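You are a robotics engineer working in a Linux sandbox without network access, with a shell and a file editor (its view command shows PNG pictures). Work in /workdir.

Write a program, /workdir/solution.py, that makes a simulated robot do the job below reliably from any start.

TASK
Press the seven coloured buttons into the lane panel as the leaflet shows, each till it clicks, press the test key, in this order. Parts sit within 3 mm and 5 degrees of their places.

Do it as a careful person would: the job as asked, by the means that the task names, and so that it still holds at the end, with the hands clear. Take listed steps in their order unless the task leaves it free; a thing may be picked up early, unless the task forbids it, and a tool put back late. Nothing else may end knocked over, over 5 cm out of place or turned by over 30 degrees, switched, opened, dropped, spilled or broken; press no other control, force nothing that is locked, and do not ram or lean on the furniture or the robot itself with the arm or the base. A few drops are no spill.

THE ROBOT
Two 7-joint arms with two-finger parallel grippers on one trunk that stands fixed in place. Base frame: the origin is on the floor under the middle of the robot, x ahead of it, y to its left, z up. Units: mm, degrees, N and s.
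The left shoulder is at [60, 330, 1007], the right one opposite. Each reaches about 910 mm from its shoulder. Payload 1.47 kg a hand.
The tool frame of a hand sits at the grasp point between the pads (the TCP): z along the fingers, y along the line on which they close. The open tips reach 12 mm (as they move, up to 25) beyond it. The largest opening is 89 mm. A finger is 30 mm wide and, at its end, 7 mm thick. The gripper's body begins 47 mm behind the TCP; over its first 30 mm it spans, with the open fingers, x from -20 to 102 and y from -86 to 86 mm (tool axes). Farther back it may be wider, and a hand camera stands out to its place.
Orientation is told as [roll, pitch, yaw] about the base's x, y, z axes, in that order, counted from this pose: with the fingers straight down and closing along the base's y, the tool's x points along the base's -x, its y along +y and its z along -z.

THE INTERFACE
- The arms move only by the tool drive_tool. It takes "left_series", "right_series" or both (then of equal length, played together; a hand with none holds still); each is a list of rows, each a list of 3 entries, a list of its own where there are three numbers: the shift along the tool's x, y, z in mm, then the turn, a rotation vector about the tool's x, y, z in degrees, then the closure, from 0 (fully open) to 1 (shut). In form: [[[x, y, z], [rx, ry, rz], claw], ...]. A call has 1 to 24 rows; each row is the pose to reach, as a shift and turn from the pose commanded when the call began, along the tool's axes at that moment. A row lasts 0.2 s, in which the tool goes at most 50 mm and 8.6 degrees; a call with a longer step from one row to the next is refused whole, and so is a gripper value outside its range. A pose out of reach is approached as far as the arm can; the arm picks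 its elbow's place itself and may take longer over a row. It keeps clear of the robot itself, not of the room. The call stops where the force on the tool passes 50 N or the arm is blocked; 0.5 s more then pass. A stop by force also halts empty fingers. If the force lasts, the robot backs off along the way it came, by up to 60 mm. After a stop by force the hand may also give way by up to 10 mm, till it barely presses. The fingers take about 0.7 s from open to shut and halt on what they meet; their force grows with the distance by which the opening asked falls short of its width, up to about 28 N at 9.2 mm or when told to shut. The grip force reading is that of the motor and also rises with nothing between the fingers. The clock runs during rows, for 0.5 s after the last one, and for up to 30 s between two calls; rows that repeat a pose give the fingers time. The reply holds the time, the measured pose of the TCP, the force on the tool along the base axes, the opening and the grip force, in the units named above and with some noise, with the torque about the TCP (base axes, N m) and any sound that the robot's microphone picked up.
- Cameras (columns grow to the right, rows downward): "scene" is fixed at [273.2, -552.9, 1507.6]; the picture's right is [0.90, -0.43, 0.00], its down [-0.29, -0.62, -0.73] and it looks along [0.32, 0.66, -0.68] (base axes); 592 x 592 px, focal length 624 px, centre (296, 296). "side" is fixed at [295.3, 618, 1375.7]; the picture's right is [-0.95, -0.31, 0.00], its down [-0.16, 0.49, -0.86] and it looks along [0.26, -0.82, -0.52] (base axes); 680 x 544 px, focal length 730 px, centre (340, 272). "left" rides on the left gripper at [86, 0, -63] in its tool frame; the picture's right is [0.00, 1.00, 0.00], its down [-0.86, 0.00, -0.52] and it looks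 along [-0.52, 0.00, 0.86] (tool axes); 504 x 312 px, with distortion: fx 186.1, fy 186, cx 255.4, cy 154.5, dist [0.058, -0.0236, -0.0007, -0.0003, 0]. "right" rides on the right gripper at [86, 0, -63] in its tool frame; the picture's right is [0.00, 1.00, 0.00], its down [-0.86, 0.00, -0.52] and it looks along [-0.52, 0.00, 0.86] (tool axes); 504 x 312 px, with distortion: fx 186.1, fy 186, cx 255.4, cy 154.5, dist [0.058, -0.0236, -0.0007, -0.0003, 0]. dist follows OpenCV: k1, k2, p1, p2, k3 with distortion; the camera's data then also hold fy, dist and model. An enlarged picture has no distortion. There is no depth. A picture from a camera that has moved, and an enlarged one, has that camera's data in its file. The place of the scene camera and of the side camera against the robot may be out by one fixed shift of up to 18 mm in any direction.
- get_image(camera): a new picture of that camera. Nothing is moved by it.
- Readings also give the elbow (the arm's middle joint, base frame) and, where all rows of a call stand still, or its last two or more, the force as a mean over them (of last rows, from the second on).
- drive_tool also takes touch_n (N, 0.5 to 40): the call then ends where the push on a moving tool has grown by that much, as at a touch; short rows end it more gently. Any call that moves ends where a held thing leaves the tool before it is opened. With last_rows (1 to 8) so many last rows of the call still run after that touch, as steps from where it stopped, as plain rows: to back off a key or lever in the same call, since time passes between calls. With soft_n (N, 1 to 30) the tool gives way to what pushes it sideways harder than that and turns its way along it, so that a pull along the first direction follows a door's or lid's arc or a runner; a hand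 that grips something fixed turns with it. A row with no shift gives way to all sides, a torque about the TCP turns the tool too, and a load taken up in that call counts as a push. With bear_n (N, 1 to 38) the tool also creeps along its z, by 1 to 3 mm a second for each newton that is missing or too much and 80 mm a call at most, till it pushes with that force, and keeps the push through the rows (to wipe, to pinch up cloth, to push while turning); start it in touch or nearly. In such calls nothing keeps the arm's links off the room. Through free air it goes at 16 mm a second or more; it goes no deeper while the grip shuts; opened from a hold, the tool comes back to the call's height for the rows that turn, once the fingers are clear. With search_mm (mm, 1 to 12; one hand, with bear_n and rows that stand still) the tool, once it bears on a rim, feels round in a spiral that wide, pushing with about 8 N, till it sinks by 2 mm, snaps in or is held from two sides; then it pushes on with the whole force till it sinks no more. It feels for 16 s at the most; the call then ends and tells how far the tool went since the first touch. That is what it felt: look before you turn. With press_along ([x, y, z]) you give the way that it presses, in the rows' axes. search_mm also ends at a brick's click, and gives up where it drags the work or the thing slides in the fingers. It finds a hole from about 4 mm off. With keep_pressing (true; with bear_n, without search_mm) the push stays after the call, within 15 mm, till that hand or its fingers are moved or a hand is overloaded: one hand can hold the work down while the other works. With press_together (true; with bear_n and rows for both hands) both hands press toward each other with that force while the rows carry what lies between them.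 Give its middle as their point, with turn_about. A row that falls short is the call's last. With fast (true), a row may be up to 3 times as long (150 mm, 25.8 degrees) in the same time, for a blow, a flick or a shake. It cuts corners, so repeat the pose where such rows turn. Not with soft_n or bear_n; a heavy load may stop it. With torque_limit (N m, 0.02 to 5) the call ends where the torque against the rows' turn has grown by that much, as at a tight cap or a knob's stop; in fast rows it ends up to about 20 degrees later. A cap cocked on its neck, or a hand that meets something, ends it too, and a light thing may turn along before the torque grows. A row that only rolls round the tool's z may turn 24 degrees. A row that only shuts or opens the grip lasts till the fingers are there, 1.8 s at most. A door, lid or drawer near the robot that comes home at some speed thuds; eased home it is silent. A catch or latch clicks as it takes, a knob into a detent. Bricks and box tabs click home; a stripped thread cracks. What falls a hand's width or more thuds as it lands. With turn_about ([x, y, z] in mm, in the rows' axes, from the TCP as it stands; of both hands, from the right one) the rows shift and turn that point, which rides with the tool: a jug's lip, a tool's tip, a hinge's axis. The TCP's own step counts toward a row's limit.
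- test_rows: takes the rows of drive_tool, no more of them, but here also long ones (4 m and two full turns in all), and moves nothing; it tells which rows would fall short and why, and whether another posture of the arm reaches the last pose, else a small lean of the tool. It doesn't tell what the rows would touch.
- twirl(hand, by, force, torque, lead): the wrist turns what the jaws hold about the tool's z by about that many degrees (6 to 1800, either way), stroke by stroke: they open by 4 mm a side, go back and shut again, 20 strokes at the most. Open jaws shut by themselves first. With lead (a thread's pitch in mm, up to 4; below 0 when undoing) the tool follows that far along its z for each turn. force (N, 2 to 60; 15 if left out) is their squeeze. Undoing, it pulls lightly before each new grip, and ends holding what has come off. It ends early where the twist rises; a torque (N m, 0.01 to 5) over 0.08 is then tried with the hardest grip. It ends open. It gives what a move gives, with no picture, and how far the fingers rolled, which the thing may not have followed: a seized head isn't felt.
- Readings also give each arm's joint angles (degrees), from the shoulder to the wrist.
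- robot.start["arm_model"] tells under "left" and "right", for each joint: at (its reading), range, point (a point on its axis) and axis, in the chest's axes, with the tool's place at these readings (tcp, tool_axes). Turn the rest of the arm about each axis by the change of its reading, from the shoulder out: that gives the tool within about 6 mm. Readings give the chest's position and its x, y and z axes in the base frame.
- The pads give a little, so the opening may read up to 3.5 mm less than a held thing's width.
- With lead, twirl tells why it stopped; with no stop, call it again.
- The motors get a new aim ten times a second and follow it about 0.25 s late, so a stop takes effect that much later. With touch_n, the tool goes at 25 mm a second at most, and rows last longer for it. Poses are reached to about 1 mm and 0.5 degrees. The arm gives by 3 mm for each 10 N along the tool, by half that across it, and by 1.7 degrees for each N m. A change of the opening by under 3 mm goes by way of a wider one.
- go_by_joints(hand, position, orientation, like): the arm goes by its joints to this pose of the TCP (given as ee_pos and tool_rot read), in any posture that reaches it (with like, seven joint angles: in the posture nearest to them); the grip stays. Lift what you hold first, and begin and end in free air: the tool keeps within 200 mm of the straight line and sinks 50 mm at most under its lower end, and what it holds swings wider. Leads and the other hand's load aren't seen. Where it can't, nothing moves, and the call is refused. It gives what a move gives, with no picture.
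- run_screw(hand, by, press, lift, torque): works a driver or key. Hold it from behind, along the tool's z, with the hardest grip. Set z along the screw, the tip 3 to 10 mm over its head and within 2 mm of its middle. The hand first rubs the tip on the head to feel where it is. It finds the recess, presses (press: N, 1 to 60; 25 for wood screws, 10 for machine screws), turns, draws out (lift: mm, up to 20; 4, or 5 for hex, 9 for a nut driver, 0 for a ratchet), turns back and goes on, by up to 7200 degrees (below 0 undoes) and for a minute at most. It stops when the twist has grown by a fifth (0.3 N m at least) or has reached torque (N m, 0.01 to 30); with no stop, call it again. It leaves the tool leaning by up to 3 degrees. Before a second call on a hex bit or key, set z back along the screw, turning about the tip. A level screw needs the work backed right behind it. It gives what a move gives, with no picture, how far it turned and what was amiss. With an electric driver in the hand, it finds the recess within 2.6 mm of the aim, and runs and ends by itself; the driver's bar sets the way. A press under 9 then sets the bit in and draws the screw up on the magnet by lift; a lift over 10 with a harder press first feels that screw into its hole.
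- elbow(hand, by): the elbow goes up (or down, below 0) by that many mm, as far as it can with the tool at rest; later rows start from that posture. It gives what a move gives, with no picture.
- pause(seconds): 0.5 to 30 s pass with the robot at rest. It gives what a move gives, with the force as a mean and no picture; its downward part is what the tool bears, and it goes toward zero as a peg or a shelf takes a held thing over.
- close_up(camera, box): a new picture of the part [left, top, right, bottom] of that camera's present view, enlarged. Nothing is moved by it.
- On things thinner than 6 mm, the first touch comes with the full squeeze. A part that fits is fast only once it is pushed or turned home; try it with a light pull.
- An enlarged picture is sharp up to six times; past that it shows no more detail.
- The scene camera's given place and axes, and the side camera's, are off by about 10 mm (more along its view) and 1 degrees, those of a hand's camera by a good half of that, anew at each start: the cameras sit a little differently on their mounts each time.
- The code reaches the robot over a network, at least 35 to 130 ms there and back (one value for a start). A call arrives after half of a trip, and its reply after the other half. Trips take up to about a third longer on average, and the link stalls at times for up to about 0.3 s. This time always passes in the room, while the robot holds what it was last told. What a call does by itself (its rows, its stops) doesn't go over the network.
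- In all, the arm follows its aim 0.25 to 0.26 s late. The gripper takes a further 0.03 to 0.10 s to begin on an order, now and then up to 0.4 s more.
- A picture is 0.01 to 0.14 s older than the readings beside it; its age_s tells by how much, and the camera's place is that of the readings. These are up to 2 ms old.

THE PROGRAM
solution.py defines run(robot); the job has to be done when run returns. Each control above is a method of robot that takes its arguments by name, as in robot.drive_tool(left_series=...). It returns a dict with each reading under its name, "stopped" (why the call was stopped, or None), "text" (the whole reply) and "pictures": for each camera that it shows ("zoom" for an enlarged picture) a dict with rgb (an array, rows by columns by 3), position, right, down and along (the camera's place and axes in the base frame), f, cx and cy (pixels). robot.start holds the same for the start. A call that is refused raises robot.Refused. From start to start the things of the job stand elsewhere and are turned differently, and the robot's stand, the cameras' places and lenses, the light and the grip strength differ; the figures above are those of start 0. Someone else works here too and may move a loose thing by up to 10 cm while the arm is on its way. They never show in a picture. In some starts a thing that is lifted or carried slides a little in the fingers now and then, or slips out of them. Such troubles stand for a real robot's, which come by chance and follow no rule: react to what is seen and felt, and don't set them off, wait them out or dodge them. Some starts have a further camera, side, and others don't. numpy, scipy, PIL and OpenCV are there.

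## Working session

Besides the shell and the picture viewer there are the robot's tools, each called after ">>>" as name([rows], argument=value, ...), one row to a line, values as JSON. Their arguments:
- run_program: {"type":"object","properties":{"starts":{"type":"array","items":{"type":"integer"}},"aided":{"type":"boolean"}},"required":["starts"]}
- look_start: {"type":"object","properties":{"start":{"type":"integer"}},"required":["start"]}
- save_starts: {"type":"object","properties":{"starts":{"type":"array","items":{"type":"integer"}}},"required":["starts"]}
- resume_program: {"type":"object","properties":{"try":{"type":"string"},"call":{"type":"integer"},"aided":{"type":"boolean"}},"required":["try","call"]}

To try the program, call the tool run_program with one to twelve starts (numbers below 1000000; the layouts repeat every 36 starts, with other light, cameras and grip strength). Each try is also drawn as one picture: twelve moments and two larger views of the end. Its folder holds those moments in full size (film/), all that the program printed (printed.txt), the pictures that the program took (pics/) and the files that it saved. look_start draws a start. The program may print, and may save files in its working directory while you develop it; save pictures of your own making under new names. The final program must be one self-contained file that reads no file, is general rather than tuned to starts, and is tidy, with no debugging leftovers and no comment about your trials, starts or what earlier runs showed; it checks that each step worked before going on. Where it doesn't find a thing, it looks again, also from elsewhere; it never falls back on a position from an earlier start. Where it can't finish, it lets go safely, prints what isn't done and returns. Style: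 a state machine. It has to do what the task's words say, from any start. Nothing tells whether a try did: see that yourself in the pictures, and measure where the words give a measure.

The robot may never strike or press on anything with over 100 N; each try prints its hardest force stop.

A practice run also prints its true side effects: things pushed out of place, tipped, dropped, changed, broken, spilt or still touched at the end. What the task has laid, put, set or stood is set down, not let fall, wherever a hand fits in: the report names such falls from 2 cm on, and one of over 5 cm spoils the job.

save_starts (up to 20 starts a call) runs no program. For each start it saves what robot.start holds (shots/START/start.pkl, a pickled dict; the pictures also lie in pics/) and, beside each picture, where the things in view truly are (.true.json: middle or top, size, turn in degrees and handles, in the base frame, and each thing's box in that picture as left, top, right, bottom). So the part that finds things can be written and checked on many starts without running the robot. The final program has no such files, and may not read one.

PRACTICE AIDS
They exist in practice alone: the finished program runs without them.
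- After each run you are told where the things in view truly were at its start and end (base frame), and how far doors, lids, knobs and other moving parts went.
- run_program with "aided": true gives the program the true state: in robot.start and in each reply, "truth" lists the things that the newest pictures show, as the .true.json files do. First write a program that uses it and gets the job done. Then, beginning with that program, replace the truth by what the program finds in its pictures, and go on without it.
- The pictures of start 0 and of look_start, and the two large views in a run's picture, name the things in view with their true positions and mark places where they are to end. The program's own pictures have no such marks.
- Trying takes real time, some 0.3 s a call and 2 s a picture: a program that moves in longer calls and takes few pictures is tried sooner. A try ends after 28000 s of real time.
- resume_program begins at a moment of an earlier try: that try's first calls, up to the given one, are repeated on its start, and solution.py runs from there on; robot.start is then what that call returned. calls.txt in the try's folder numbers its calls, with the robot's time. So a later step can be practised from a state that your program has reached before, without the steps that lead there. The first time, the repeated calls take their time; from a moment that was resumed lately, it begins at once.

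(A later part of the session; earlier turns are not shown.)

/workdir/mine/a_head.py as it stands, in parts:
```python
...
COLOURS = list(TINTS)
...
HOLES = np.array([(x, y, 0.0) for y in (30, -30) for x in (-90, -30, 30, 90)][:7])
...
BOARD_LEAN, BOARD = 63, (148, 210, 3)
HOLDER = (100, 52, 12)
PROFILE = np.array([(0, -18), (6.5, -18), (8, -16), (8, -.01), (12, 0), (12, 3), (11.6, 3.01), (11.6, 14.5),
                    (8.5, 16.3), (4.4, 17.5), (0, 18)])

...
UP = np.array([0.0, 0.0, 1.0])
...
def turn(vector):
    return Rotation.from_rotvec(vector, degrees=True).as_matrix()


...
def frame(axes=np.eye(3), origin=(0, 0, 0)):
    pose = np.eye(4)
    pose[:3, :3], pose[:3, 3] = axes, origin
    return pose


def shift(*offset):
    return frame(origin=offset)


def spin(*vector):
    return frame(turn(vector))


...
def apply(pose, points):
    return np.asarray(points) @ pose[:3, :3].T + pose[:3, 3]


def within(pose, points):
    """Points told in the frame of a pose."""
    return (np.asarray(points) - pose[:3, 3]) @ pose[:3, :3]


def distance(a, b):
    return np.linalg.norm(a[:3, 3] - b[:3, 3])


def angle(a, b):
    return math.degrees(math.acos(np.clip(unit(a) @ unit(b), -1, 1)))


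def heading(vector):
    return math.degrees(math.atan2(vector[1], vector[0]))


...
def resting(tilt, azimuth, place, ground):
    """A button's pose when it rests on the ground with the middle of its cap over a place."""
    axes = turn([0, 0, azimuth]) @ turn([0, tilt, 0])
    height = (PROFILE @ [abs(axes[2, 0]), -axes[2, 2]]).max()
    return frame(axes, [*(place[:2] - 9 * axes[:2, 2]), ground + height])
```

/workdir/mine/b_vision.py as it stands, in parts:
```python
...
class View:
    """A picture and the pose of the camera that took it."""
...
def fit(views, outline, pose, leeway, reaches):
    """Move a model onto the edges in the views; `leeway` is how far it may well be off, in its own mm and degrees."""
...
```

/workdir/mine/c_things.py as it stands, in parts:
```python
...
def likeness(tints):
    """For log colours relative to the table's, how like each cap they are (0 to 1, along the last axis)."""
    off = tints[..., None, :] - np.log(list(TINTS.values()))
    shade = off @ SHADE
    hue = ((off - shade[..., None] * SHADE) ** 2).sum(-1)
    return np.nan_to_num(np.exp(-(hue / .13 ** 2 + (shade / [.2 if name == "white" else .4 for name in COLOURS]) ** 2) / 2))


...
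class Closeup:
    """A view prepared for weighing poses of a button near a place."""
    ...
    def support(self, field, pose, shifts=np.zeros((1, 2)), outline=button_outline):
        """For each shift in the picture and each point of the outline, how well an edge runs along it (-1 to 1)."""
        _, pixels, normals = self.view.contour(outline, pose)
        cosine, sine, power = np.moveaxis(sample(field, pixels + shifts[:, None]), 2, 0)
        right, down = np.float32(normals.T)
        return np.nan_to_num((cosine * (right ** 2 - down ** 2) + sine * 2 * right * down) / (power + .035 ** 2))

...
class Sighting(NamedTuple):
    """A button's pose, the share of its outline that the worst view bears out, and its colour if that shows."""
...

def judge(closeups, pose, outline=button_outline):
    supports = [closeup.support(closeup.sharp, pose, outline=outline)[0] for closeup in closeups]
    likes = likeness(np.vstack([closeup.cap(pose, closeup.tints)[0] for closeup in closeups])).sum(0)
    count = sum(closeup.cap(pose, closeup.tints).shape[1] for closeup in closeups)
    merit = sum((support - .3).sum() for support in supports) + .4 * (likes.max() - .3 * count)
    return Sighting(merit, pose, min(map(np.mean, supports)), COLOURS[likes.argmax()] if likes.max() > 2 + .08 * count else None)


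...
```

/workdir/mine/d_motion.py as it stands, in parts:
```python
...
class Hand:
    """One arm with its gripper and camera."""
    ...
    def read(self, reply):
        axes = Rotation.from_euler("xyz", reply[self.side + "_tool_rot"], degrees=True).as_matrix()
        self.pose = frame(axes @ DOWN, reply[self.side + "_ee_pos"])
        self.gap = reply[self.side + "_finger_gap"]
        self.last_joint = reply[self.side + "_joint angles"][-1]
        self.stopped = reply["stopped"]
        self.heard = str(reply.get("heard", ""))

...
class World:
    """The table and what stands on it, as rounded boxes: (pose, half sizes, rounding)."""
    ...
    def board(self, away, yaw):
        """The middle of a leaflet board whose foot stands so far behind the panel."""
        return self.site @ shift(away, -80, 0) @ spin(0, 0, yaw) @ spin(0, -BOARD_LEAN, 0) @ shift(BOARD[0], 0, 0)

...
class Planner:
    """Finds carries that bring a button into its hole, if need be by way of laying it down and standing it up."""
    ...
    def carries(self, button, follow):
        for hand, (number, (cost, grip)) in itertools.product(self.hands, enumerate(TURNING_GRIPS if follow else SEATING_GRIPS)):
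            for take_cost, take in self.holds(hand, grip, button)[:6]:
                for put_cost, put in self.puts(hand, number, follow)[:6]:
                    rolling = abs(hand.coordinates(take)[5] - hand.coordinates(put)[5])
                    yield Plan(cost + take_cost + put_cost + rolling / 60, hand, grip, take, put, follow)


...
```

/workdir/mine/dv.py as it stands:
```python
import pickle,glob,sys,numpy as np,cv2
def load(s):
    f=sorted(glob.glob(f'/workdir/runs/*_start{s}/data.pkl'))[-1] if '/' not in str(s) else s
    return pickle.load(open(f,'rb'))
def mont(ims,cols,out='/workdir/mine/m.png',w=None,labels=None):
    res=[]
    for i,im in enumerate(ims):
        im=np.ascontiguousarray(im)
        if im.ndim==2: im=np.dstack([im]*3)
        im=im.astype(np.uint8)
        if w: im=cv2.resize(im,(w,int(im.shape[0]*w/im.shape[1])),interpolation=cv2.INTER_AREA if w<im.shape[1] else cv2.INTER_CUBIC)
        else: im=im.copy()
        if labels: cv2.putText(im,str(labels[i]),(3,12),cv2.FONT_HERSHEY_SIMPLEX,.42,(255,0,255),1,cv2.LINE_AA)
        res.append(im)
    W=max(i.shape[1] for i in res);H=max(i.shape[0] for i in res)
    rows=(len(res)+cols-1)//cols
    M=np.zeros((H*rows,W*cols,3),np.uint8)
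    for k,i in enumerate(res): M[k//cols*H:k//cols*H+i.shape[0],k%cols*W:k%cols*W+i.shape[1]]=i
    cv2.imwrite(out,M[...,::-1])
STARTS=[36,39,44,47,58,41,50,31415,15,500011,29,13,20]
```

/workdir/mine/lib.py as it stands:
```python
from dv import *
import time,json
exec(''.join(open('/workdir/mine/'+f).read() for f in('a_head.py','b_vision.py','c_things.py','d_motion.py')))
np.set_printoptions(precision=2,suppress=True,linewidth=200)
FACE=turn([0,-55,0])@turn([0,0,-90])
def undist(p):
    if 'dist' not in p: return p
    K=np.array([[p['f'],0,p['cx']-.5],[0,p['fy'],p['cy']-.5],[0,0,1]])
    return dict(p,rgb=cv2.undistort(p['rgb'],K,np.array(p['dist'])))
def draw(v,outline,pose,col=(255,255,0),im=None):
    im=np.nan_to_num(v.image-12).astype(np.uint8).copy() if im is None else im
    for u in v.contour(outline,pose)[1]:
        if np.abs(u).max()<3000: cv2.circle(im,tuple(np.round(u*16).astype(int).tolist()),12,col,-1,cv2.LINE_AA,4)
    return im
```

```bash
cd /workdir/mine && python - <<'E'
s=open('a_head.py').read()
s=s.replace("HOLDER = (100, 52, 12)\n","HOLDER = (100, 52, 12)\nPOCKETS = np.array([(x, y, 0.0) for x in (-75, -25, 25, 75) for y in (-26, 26)])\n")
open('a_head.py','w').write(s)
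E
python - <<'E'
import json,glob,pickle
for s in range(36):
    T={}
    for f in glob.glob(f'/workdir/shots/{s}/pics/*.true.json'):
        for t in json.load(open(f))['things']: T[t['name']]=t
    k=T.get('test key',{}).get('centre')
    print(s,k,len([n for n in T if 'lane button' in n]),[ (n[:3],T[n]['centre'],T[n]['tilt'],T[n]['yaw']) for n in T if 'lane button' in n and (T[n]['tilt']>3 or T[n]['centre'][2]>759)], T.get('button holder',{}).get('yaw'), T.get('leaflet',{}).get('centre'),T.get('leaflet',{}).get('yaw'),[n for n in T if 'lane button' not in n and n not in('test key','button holder','leaflet')])
E
```

```text
0 [642.0, 10.0, 811.0] 7 [] None None None []
1 [592.0, 60.0, 811.0] 7 [] -90.0 None None []
2 [592.0, 60.0, 811.0] 7 [] None None None []
3 [542.0, 110.0, 811.0] 7 [('red', [663.0, -189.0, 752.0], 90, -138.0)] -90.0 None None []
4 [542.0, 60.0, 811.0] 7 [] -90.0 None None ['divider plate']
5 [542.0, 10.0, 811.0] 7 [('whi', [601.0, -178.0, 763.0], 5, -2.0)] -93.0 None None []
6 [642.0, 60.0, 811.0] 7 [] -90.0 None None []
7 [592.0, 360.0, 811.0] 7 [] None None None []
8 [592.0, 110.0, 811.0] 7 [('blu', [741.0, -78.0, 752.0], 90, 97.0)] None None None ['divider plate']
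9 [592.0, 60.0, 811.0] 7 [] -90.0 None None []
10 [592.0, 10.0, 811.0] 7 [] -90.0 None None []
11 [542.0, 110.0, 811.0] 7 [('blu', [564.0, 47.0, 758.0], 180, 171.0)] -90.0 None None []
12 [542.0, 110.0, 811.0] 7 [] -90.0 None None []
13 [592.0, 160.0, 811.0] 7 [] None None None ['divider plate']
14 [542.0, 60.0, 811.0] 7 [('red', [421.0, -146.0, 764.0], 0, 163.0)] -90.0 None None ['divider plate', 'plate holder']
15 [542.0, 10.0, 811.0] 7 [] None None None []
16 [542.0, 210.0, 811.0] 7 [] -90.0 None None []
17 [542.0, 10.0, 811.0] 7 [] -90.0 None None []
18 [592.0, 60.0, 811.0] 7 [] -90.0 None None []
19 [592.0, 160.0, 811.0] 7 [] -90.0 None None []
20 [592.0, -40.0, 811.0] 7 [] -90.0 None None []
21 [542.0, 60.0, 811.0] 7 [] -90.0 None None []
22 [542.0, 210.0, 811.0] 7 [('red', [531.0, 137.0, 759.0], 151, -71.0)] -90.0 None None []
23 [542.0, 160.0, 811.0] 7 [] -90.0 None None []
24 [542.0, 60.0, 811.0] 7 [] -90.0 None None []
25 [542.0, 10.0, 811.0] 7 [] None None None ['divider plate']
26 [542.0, 160.0, 811.0] 7 [] -90.0 None None ['divider plate']
27 [642.0, 60.0, 811.0] 7 [] None None None []
28 [592.0, 10.0, 811.0] 7 [] -90.0 None None []
29 [642.0, 110.0, 811.0] 7 [] None None None []
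30 [592.0, 60.0, 811.0] 7 [] None None None ['fork hood']
31 [642.0, 10.0, 811.0] 7 [] None None None []
32 [542.0, 160.0, 811.0] 7 [] None None None []
33 [542.0, 10.0, 811.0] 7 [('ora', [471.0, -144.0, 764.0], 0, -90.0)] -90.0 None None []
34 [542.0, 60.0, 811.0] 7 [] -90.0 None None []
35 [542.0, 60.0, 811.0] 7 [] -90.0 None None []
```

```bash
cd /workdir/mine && cat > t_plan.py <<'E'
from lib import *
import glob,types
def truth(s):
    T={}
    for f in glob.glob(f'/workdir/shots/{s}/pics/*.true.json'):
        for t in json.load(open(f))['things']: T[t['name']]=t
    return T
def setup(s):
    T=truth(s); key=np.array(T['test key']['centre']); P=frame(FACE,key+FACE@[-90,30,-4])
    st=pickle.load(open(f'/workdir/shots/{s}/start.pkl','rb')); robot=types.SimpleNamespace(start=st)
    hands=[Hand(robot,k) for k in('left','right')]
    for h in hands: h.panel=P
    W=World(P)
    W.solids['holder']=(frame(turn([0,0,90]),[key[0]-46,key[1]-180,752]),HOLDER,0)
    W.solids['board']=(W.board(130,0)@shift(0,-100,0),BOARD,0)
    B={}
    for c in COLOURS:
        t=T[c+' lane button']; az={3:132,8:187,22:-161}.get(s,0)
        B[c]=frame(turn([0,0,az])@turn([0,t['tilt'],0]),t['centre'])
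    return W,hands,B
def plan(W,hands,hole,b):
    pl=Planner(W,hands,hole)
    for follow in (0,1,2):
        ps=sorted(pl.carries(b,follow),key=lambda p:p.cost)
        if ps: return ps
    return []
if __name__=='__main__':
  for s in map(int,sys.argv[1:]):
    W,hands,B=setup(s); out=[]
    for i,c in enumerate(COLOURS):
        W.loose=[B[k][:3,3] for k in COLOURS[i+1:]]
        t=time.time(); ps=plan(W,hands,HOLES[i],B[c]); t=time.time()-t
        if not ps: out.append(f'{c}: NONE {within(W.site,B[c][:3,3])} {t:.1f}')
        else:
            p=ps[0]; out.append(f'{p.hand.side[0]}{p.follow} {p.cost:.0f} l{angle(p.take[:3,2],-UP):.0f} {t:.1f}s')
        W.solids[c]=(W.panel@shift(*HOLES[i])@shift(0,0,5),(0,0,2),12)
    print(s,' | '.join(out),flush=True)
E
(timeout 550 python t_plan.py $(seq 0 17) > p1.txt 2>&1 &  timeout 550 python t_plan.py $(seq 18 35) > p2.txt 2>&1; wait); cat p1.txt p2.txt
```

```text
0 r0 -15 l0 2.1s | r0 -15 l0 1.0s | r0 7 l24 0.4s | r0 -15 l0 1.6s | r0 -15 l0 1.9s | l0 -15 l0 1.9s | orange: NONE [ -97.48 -173.     18.02] 5.6
1 l0 -15 l0 1.9s | r0 -11 l0 1.5s | green: NONE [ -28.48 -173.     18.02] 6.4 | r0 -15 l0 2.9s | r0 4 l24 0.8s | r0 -15 l0 1.3s | r0 -15 l0 1.0s
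2 l0 6 l24 0.8s | l0 -15 l0 3.1s | green: NONE [ -50.48 -193.     18.02] 6.9 | r0 -10 l12 1.2s | l0 -15 l0 2.5s | l0 4 l24 0.9s | r0 -9 l0 1.8s
3 l1 -8 l54 3.0s | l0 -15 l0 3.1s | r0 -8 l0 2.3s | r0 -15 l0 3.4s | r0 -12 l0 2.5s | l0 -15 l0 2.5s | l0 -15 l0 3.4s
4 r0 -15 l0 3.4s | r0 0 l12 1.9s | l0 -15 l0 3.4s | r0 -8 l0 1.9s | r0 -7 l0 1.5s | r0 -15 l0 1.9s | l0 -15 l0 2.8s
5 red: NONE [ -77.48 -373.     18.02] 4.9 | r0 -15 l5 1.4s | l0 -2 l0 1.4s | yellow: NONE [ -89.48 -182.     18.02] 6.7 | r0 -15 l0 2.9s | l0 -15 l0 2.7s | r0 -5 l24 1.1s
6 red: NONE [ -47.48 -367.     18.02] 4.1 | r0 -15 l0 2.1s | l0 -15 l0 2.2s | r0 3 l24 0.4s | l0 -15 l0 1.9s | r0 -2 l24 0.3s | r0 -11 l0 1.6s
7 l0 -15 l0 1.6s | l0 -15 l0 1.2s | green: NONE [ 135.52 -159.     18.02] 2.0 | l0 -15 l0 1.7s | l0 -3 l24 0.6s | l0 -15 l0 1.4s | l0 -13 l0 1.2s
8 red: NONE [ -39.48 -366.     18.02] 5.6 | r0 -13 l0 2.0s | l0 -15 l0 2.2s | r0 -10 l0 1.0s | blue: NONE [ 128.52 -278.     12.02] 0.6 | r0 -5 l12 1.0s | r0 -15 l0 2.0s
9 l0 -14 l0 2.1s | r0 -15 l0 1.6s | r0 -15 l0 3.0s | l0 -0 l24 1.2s | r0 -15 l0 1.5s | l0 -15 l0 2.6s | r0 -13 l0 2.0s
10 r0 -15 l0 2.9s | r1 -10 l48 3.3s | r0 -15 l0 2.5s | r0 7 l24 0.6s | blue: NONE [ -62.48 -364.     18.02] 4.0 | r1 -8 l48 2.1s | r0 -15 l0 2.9s
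11 l0 -15 l0 2.1s | r0 -15 l0 2.0s | green: NONE [ 197.52 -243.     18.02] 1.9 | l0 -15 l0 2.4s | r2 14 l36 5.7s | r0 -15 l0 1.9s | r0 -10 l12 1.6s
12 l0 -15 l0 2.2s | r0 6 l24 0.5s | l0 2 l24 0.6s | r0 -15 l0 2.3s | r0 -13 l0 1.6s | l0 -15 l0 2.2s | r0 -15 l0 2.1s
13 red: NONE [ 145.52 -167.     18.02] 2.3 | white: NONE [ -45.48 -373.     18.02] 5.6 | r0 -2 l12 1.4s | l0 7 l24 0.5s | l0 -15 l0 1.8s | l0 -3 l24 0.4s | r0 -15 l0 2.8s
14 l0 -11 l0 2.6s | r0 -11 l0 1.9s | r0 -15 l0 2.2s | r0 -13 l0 1.3s | r0 -15 l0 3.0s | black: NONE [ -44.48 -366.     18.02] 4.9 | r0 -8 l0 1.7s
15 r0 -6 l12 1.4s | r0 -9 l0 2.4s | l0 -9 l12 2.5s | r0 -15 l0 2.8s | blue: NONE [ -54.48 -187.     18.02] 7.5 | l0 -15 l0 3.0s | l0 -15 l0 3.2s
16 l0 -13 l0 2.0s | l0 -14 l0 2.0s | l0 -15 l0 2.2s | r0 -15 l0 3.3s | l0 -4 l24 0.7s | l0 -14 l0 2.2s | r0 3 l24 0.8s
17 red: NONE [ 136.52 -298.     18.02] 2.4 | l0 -15 l0 2.5s | l0 -15 l0 2.3s | l0 -15 l0 2.7s | r0 -0 l0 0.7s | r0 -15 l0 1.0s | l0 -15 l0 2.4s
18 l0 -15 l0 1.8s | r0 -2 l24 0.6s | r0 -15 l0 1.4s | yellow: NONE [ -89.48 -361.     18.02] 4.0 | l0 -15 l0 1.8s | l0 -15 l0 2.5s | r0 6 l24 0.7s
19 red: NONE [ -59.48 -370.     18.02] 6.5 | l0 -12 l0 2.2s | r0 -15 l0 2.7s | yellow: NONE [ -98.48 -183.     18.02] 7.7 | l0 -15 l0 1.6s | r0 -13 l0 1.6s | l0 -15 l0 2.7s
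20 r0 -15 l0 3.3s | white: NONE [ -31.48 -363.     18.02] 5.3 | l0 -0 l12 2.0s | l0 -15 l0 3.1s | r0 -10 l0 1.4s | r0 5 l24 1.4s | r0 -10 l0 1.7s
21 l1 -8 l60 4.0s | l0 5 l24 1.0s | l0 -15 l0 3.1s | r0 -15 l0 3.2s | r0 -15 l0 3.4s | black: NONE [ -53.48 -167.     18.02] 8.2 | l0 -15 l0 2.9s
22 l2 16 l39 5.1s | l0 -15 l0 2.1s | l0 -15 l0 2.5s | r0 -15 l0 2.7s | l0 -2 l12 0.6s | l0 -15 l0 1.9s | l0 -5 l24 0.9s
23 l0 -15 l0 2.3s | l0 -15 l0 2.4s | r0 -15 l0 2.6s | r0 -10 l12 1.5s | blue: NONE [-116.48 -354.     18.02] 5.7 | r0 -15 l0 2.4s | orange: NONE [ -68.48 -179.     18.02] 7.8
24 r0 -15 l0 3.7s | l0 -6 l12 2.2s | l0 -15 l0 3.6s | yellow: NONE [ 137.52 -181.     18.02] 4.8 | r0 -15 l0 2.0s | r0 -15 l0 3.0s | l0 -15 l0 2.3s
25 red: NONE [ -87.48 -357.     18.02] 5.5 | l0 -15 l0 2.7s | l0 -15 l0 2.8s | r0 -5 l24 1.0s | r0 -3 l24 1.1s | r0 -15 l0 2.9s | l0 3 l12 1.2s
26 l0 1 l0 0.9s | l0 -15 l0 2.4s | r0 3 l0 0.4s | l0 -7 l12 1.8s | blue: NONE [ -83.48 -172.     18.02] 7.3 | r0 -15 l0 2.8s | r0 -10 l0 1.8s
27 r0 1 l24 0.5s | r0 -0 l12 0.7s | l0 -14 l0 1.8s | yellow: NONE [ -90.48 -369.     18.02] 4.5 | r0 -13 l0 1.1s | r0 -11 l0 1.5s | orange: NONE [-109.48 -204.     18.02] 6.1
28 r0 -15 l0 2.0s | r0 -15 l0 1.9s | r0 -15 l0 2.5s | yellow: NONE [ -82.48 -370.     18.02] 3.8 | r0 -1 l24 0.3s | l0 -15 l0 2.3s | r0 -5 l0 0.6s
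29 l0 -3 l12 1.2s | r0 0 l24 0.3s | r0 9 l24 0.2s | r0 -15 l0 2.5s | l0 -6 l0 1.4s | l0 -15 l0 3.1s | orange: NONE [-106.48 -175.     18.02] 5.9
30 l0 -15 l0 2.3s | r0 -4 l0 0.8s | l0 -15 l0 2.3s | yellow: NONE [ 136.52 -282.     18.02] 1.7 | r0 7 l24 0.3s | r0 -15 l0 2.3s | r0 1 l24 0.6s
31 r0 1 l24 0.3s | r0 -15 l0 2.9s | l0 4 l24 1.0s | r0 -8 l12 1.4s | l0 -15 l0 3.0s | r0 -5 l24 0.9s | r0 -5 l0 2.1s
32 l0 -14 l0 2.7s | r0 -3 l0 1.2s | l0 -4 l24 0.8s | yellow: NONE [ -56.48 -373.     18.02] 7.0 | l0 -13 l0 1.7s | r1 -14 l48 8.4s | r0 5 l24 1.1s
33 r0 -15 l0 2.8s | r0 -15 l0 1.5s | r0 -15 l0 2.1s | yellow: NONE [ -54.48 -354.     18.02] 4.5 | r0 -15 l0 2.5s | l0 -15 l0 2.6s | l0 -7 l0 3.1s
34 r0 -15 l0 2.9s | r0 -15 l0 2.3s | r0 -15 l0 3.1s | yellow: NONE [ 138.52 -291.     18.02] 3.8 | r0 -10 l0 2.5s | black: NONE [ 162.52 -156.     18.02] 2.9 | l0 -15 l0 3.0s
35 l0 -3 l12 2.0s | r0 -15 l0 3.2s | r0 -11 l0 1.4s | r0 -15 l0 2.7s | blue: NONE [ -57.48 -366.     18.02] 6.4 | r0 -9 l0 2.3s | l0 -1 l24 0.9s
```

```bash
cd /workdir/mine && python - <<'E'
s=open('t_plan.py').read()
s=s.replace("frame(turn([0,0,90]),[key[0]-46","frame(turn([0,0,0]),[key[0]-46")
s=s.replace("    W.solids['board']=(W.board(130,0)@shift(0,-100,0),BOARD,0)\n","")
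s=s.replace("    return W,hands,B","    W.solids['board']=(W.board(max([120]+[within(W.site,b[:3,3])[0]+(50 if s==8 else 35) for b in B.values()]),0)@shift(0,-100,0),BOARD,0)\n    return W,hands,B")
open('t_plan.py','w').write(s)
E
(timeout 550 python t_plan.py $(seq 0 17) > p1.txt 2>&1 &  timeout 550 python t_plan.py $(seq 18 35) > p2.txt 2>&1; wait); cat p1.txt p2.txt | grep -E "NONE|[lr][12] "
```

```text
3 r1 -8 l24 2.0s | l0 -15 l0 2.2s | r0 -8 l0 1.3s | r0 -15 l0 2.0s | l0 -15 l0 1.8s | r0 -14 l0 1.6s | r0 -15 l0 2.1s
8 l0 -10 l12 1.3s | l0 -15 l0 1.9s | l0 -15 l0 2.2s | r0 -15 l0 0.9s | r1 -3 l24 1.6s | r0 -5 l12 1.1s | r0 -15 l0 1.8s
11 l0 -15 l0 1.8s | r0 -15 l0 1.6s | r0 -5 l24 0.4s | l0 -15 l0 2.2s | r2 16 l36 5.8s | r0 -15 l0 2.4s | r0 -10 l12 1.8s
22 l2 13 l49 5.6s | l0 -10 l12 1.8s | r0 -14 l0 2.1s | r0 -15 l0 1.9s | l0 -2 l24 0.7s | l0 -15 l0 2.0s | l0 -5 l24 0.6s
```

```bash
cd /workdir/mine && python - <<'E'
s=open('c_things.py').read()
a=s.index('def judge(closeups')
s=s[:a]+'''def sight(closeups, guess, leeway, outline=button_outline):
    """A guess at a button's pose, fitted to the views and judged by them."""
    pose = fit([closeup.view for closeup in closeups], outline, guess, np.array(leeway), (3, 2, 1.2, .7, .5))
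    supports = [closeup.support(closeup.sharp, pose, outline=outline)[0] for closeup in closeups]
    cap = np.vstack([closeup.cap(pose, closeup.tints)[0] for closeup in closeups])
    likes = likeness(cap).sum(0)
    merit = sum((support - .3).sum() for support in supports) + .4 * (likes.max() - .3 * len(cap))
    return Sighting(merit, pose, min(map(np.mean, supports)), COLOURS[likes.argmax()] if likes.max() > 2 + .08 * len(cap) else None)


def best_sighting(closeups, guesses, table):
    """The guess that suits the views best, taken as upright or flat on the table where it may be."""
    best = max((sight(closeups, guess, (4, 4, 4, 6, 6, 0)) for guess in guesses), key=lambda sighting: sighting.merit)
    for tilt, leeway in ((0, (4, 4, .3, 0, 0, 0)), (90, (.3, 4, 4, 6, 0, 0))):
        flat = resting(tilt, heading(best.pose[:3, 2]), apply(best.pose, 9 * UP), table)
        if angle(flat[:3, 2], best.pose[:3, 2]) < 9 and distance(flat, best.pose) < 4:
            flat = sight(closeups, flat, leeway)
            best = flat if flat.merit > .88 * best.merit else best
    return best


def recognise(closeup, spot, table, heights):
    """The button near a spot, however it rests on the table or at heights above it."""
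    plumb = [resting(tilt, 0, spot.place, table + height) for tilt in (0, 180) for height in heights]
    leaning = [resting(tilt, azimuth, spot.place, table + height)
               for tilt in (90, 125, 153) for azimuth in range(0, 360, 15) for height in heights[::2]]
    guesses = [*closeup.guesses(plumb, spot.colour), *sorted(closeup.guesses(leaning, spot.colour), key=lambda guess: -guess[0])[:4]]
    return best_sighting([closeup], [pose for _, pose in guesses], table)


def in_fingers(view, expected):
    """The held button, which may have slid or swivelled between the pads since it was at the expected pose."""
    closeup = Closeup(view, expected[:3, 3])
    guesses = [expected @ shift(across, 0, 9 - slide) @ spin(0, swivel, 0) @ shift(0, 0, -9)
               for across, slide, swivel in itertools.product((0, -4, 4), (0, 4), (0, -14, 14))]
    sightings = [sight([closeup], guess, (1.5, .3, 1, 1.5, 6, 0)) for guess in guesses]
    best = max(sightings, key=lambda sighting: sighting.support)
    return best if best.support > sightings[0].support + .05 else sightings[0]
'''
open('c_things.py','w').write(s)
E
cat > t_held.py <<'E'
from lib import *
M=pickle.load(open('mounts.pkl','rb')); ims=[];lab=[];E=[]
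for s,(side,m,P) in M.items():
    D=load(s)
    for d in D:
        if d['tag'].startswith('held') and d['side']==side and d['gap']>10:
            c=d['tag'][5:]; v=View(d['pic'],m); T=d['pose']; t0=time.time()
            S=in_fingers(v,T@shift(0,0,29)@spin(0,180,0)); G=np.linalg.inv(T)@S.pose
            tr=within(T,d['truth'][c+' lane button']['centre'])
            e=G[:3,3]-tr; E.append(e)
            print(s,c,G[:3,3],'err',e,'ax',G[:2,2]*57.3,round(float(S.support),2),d['truth'][c+' lane button']['tilt'],round(angle(S.pose[:3,2],UP),1),d['pic']['rgb'].shape,round(time.time()-t0,1))
            if s in(39,31415): ims.append(draw(v,button_outline,S.pose)); lab.append(f'{s} {c}')
print(np.mean(E,0),np.std(E,0))
mont(ims[:8],4,w=400,labels=lab)
E
python t_held.py; grep -h "key" ../runs/011_*/log.txt | grep -v leaflet
```

```text
36 red [-1.56  0.13 28.98] err [ 0.69  0.5  -0.78] ax [ 1.04 -1.18] 0.73 55 54.4 (313, 504, 3) 0.7
36 white [-0.02  0.08 30.01] err [-0.56  0.33  1.2 ] ax [0.3 0.3] 0.83 55 54.8 (313, 504, 3) 0.6
36 green [-0.4  -0.3  28.42] err [ 0.2  -0.68 -0.07] ax [ 0.43 -0.23] 0.73 55 54.7 (313, 504, 3) 0.8
36 yellow [-2.61 -0.23 30.34] err [ 0.27 -0.35  0.88] ax [0.41 0.25] 0.75 55 54.7 (313, 504, 3) 0.8
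36 blue [-2.96 -0.26 28.57] err [-0.1  -0.38  1.13] ax [0.34 0.24] 0.72 55 54.6 (313, 504, 3) 0.6
36 black [ 1.16  0.17 28.45] err [ 0.13 -0.23  0.18] ax [-0.1  -1.39] 0.75 55 55.5 (313, 504, 3) 0.5
36 orange [-0.53 -0.68 29.03] err [ 0.1  -0.54 -0.03] ax [-0.03  1.73] 0.77 55 54.8 (313, 504, 3) 0.6
44 green [ 0.16 -0.82 28.78] err [ 0.02 -0.85  0.84] ax [-0.17  1.59] 0.53 55 55.4 (313, 504, 3) 0.6
47 red [-0.23 -0.73 29.95] err [-0.04 -0.68  0.6 ] ax [-0.1  0.1] 0.64 55 55.3 (313, 504, 3) 0.7
47 white [ 1.85 -0.05 25.87] err [ 3.69 -0.23 -3.59] ax [2.65 2.53] 0.56 55 52.9 (313, 504, 3) 0.5
47 yellow [-1.89 -0.8  29.46] err [-1.55 -0.93  2.09] ax [-0.38  0.24] 0.65 55 55.4 (313, 504, 3) 0.5
47 black [-0.47 -1.03 29.52] err [ 0.29 -0.91 -0.09] ax [-0.09 -0.34] 0.66 55 55.1 (313, 504, 3) 0.5
58 yellow [-1.34 -0.61 27.79] err [ 0.87 -0.62 -1.26] ax [ 0.76 -0.11] 0.63 55 54.0 (313, 504, 3) 0.6
58 black [-0.92 -0.52 28.06] err [ 0.19 -0.75 -0.67] ax [0.18 0.16] 0.68 55 54.9 (313, 504, 3) 0.6
41 red [ 0.61  0.03 29.31] err [0.1  0.17 0.55] ax [0.2 0.5] 0.72 55 55.0 (313, 504, 3) 0.5
41 white [-3.36 -0.46 33.46] err [-3.44 -0.69  4.94] ax [3.28 1.01] 0.75 51 51.4 (313, 504, 3) 0.6
41 yellow [-0.9  -0.17 29.3 ] err [-1.19 -0.66  1.41] ax [0.44 1.45] 0.74 55 54.6 (313, 504, 3) 0.6
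41 blue [ 0.4  -0.59 28.26] err [ 0.83 -0.18  0.06] ax [0.07 0.44] 0.74 55 54.8 (313, 504, 3) 0.7
41 black [-0.25 -0.39 30.33] err [ 0.32 -0.54 -0.51] ax [-0.29 -0.11] 0.76 55 55.1 (313, 504, 3) 0.7
50 red [ 0.76  0.2  30.11] err [ 1.31  0.22 -0.25] ax [ 0.38 -0.04] 0.64 55 54.8 (313, 504, 3) 0.5
50 white [ 0.41 -0.01 28.75] err [ 0.87 -0.48  1.66] ax [ 0.53 -0.43] 0.53 55 54.6 (313, 504, 3) 0.5
50 green [ 2.18  0.1  30.85] err [-0.23 -0.24  1.83] ax [-0.04 -0.64] 0.59 55 55.4 (313, 504, 3) 0.6
50 yellow [ 0.51  0.3  29.09] err [ 0.33 -0.5   1.25] ax [ 0.72 -0.47] 0.58 55 54.3 (313, 504, 3) 0.5
50 blue [ 1.21  0.18 27.99] err [0.23 0.04 1.19] ax [ 0.27 -2.03] 0.55 55 55.2 (313, 504, 3) 0.5
50 black [ 1.92 -0.42 29.27] err [ 0.72 -0.8   1.42] ax [ 0.04 -0.35] 0.58 55 54.9 (313, 504, 3) 0.5
31415 white [ 0.42 -0.52 30.42] err [-0.24 -0.45  2.3 ] ax [0.57 0.04] 0.63 55 54.5 (313, 504, 3) 0.7
31415 green [ 0.05 -0.5  28.49] err [-0.2  -1.01  1.19] ax [ 0.2  -0.89] 0.64 54 54.5 (313, 504, 3) 0.5
31415 black [ 1.16 -0.73 30.89] err [ 0.3  -0.93  0.59] ax [0.13 0.28] 0.68 55 55.1 (313, 504, 3) 0.5
31415 orange [-1.47 -0.72 28.15] err [-0.27 -1.06  1.51] ax [0.38 0.  ] 0.62 55 54.6 (313, 504, 3) 0.6
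15 red [-1.08  0.71 27.46] err [-0.73  0.95  0.4 ] ax [ 0.06 -0.76] 0.68 55 55.0 (313, 504, 3) 0.5
15 green [ 0.35  0.66 27.61] err [ 0.23  0.57 -0.87] ax [0.12 0.18] 0.67 55 55.1 (313, 504, 3) 0.5
15 yellow [-0.39  1.   29.34] err [ 0.55  0.62 -0.08] ax [ 0.64 -0.13] 0.69 55 54.3 (313, 504, 3) 0.6
15 blue [ 0.47  0.82 27.53] err [ 0.32  0.37 -1.45] ax [0.24 0.51] 0.71 55 54.7 (313, 504, 3) 0.5
15 black [ 0.19  0.79 28.54] err [-0.    0.73  0.16] ax [0.18 0.37] 0.7 54 54.5 (313, 504, 3) 0.5
15 orange [ 0.31  0.9  28.71] err [0.01 1.1  0.22] ax [ 0.29 -0.23] 0.66 55 54.9 (313, 504, 3) 0.5
29 red [ 0.32 -0.84 29.83] err [-0.13 -0.49  0.1 ] ax [-0.15 -0.4 ] 0.74 55 54.8 (313, 504, 3) 0.5
29 yellow [-0.   -1.18 29.44] err [-0.73 -1.2   1.33] ax [0.01 0.67] 0.7 55 55.1 (313, 504, 3) 0.5
29 black [-8.18 -0.55 29.92] err [ 2.68 -0.96 -0.95] ax [ 2.29 -1.55] 0.51 54 53.2 (313, 504, 3) 0.5
29 orange [-1.45 -0.3  28.61] err [ 1.5  -0.99 -1.97] ax [ 1.19 -1.21] 0.7 55 54.1 (313, 504, 3) 0.5
13 white [ 0.13  0.04 30.09] err [0.82 0.25 0.56] ax [0.69 0.35] 0.68 55 54.3 (313, 504, 3) 0.6
13 green [ 3.59  0.11 27.93] err [ 1.56 -0.31 -0.56] ax [ 0.67 -0.66] 0.7 55 53.8 (313, 504, 3) 0.6
13 orange [-0.07  0.3  29.61] err [ 0.16 -0.1   1.16] ax [0.52 0.43] 0.68 55 54.6 (313, 504, 3) 0.6
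20 red [-0.47  0.63 28.7 ] err [-0.33  0.17  0.14] ax [ 0.17 -0.19] 0.7 55 54.6 (313, 504, 3) 0.6
20 white [ 0.76  0.23 27.11] err [ 1.16  0.27 -2.03] ax [ 0.93 -0.8 ] 0.68 55 54.2 (313, 504, 3) 0.6
20 green [-0.73  0.83 29.88] err [-0.28  0.52  0.29] ax [-0.23 -0.31] 0.65 55 55.2 (313, 504, 3) 0.5
20 yellow [ 0.72  0.16 27.9 ] err [ 0.54  0.   -2.16] ax [ 0.63 -0.04] 0.71 55 54.6 (313, 504, 3) 0.7
20 blue [-0.96 -0.29 28.43] err [-0.41 -0.    0.23] ax [0.48 0.33] 0.66 0 0.5 (313, 504, 3) 0.5
20 orange [-0.8   0.33 28.84] err [-0.45  0.29  0.47] ax [0.24 0.2 ] 0.7 55 54.5 (313, 504, 3) 0.5
[ 0.21 -0.24  0.3 ] [1.02 0.58 1.36]
key [-1.  -1.5  3.5] 5.6 click
key [-0.4 -1.5  3.1] 2.5 click
key [-0.5 -0.2  2.6] 3.5 click
key [ 1.8 -0.7  3.2] 3.1 click
key [-1.1 -0.2  2.8] 3.9 click
key [ 0.6 -1.   1.5] 3.2 click
key [-0.3 -0.3  3.5] 3.8 click
key [-1.  -1.9  3.1] 5.4 click
key [-1.   1.   3.7] 11.3 click
key [-1.8  0.2  3.5] 4.5 click
```

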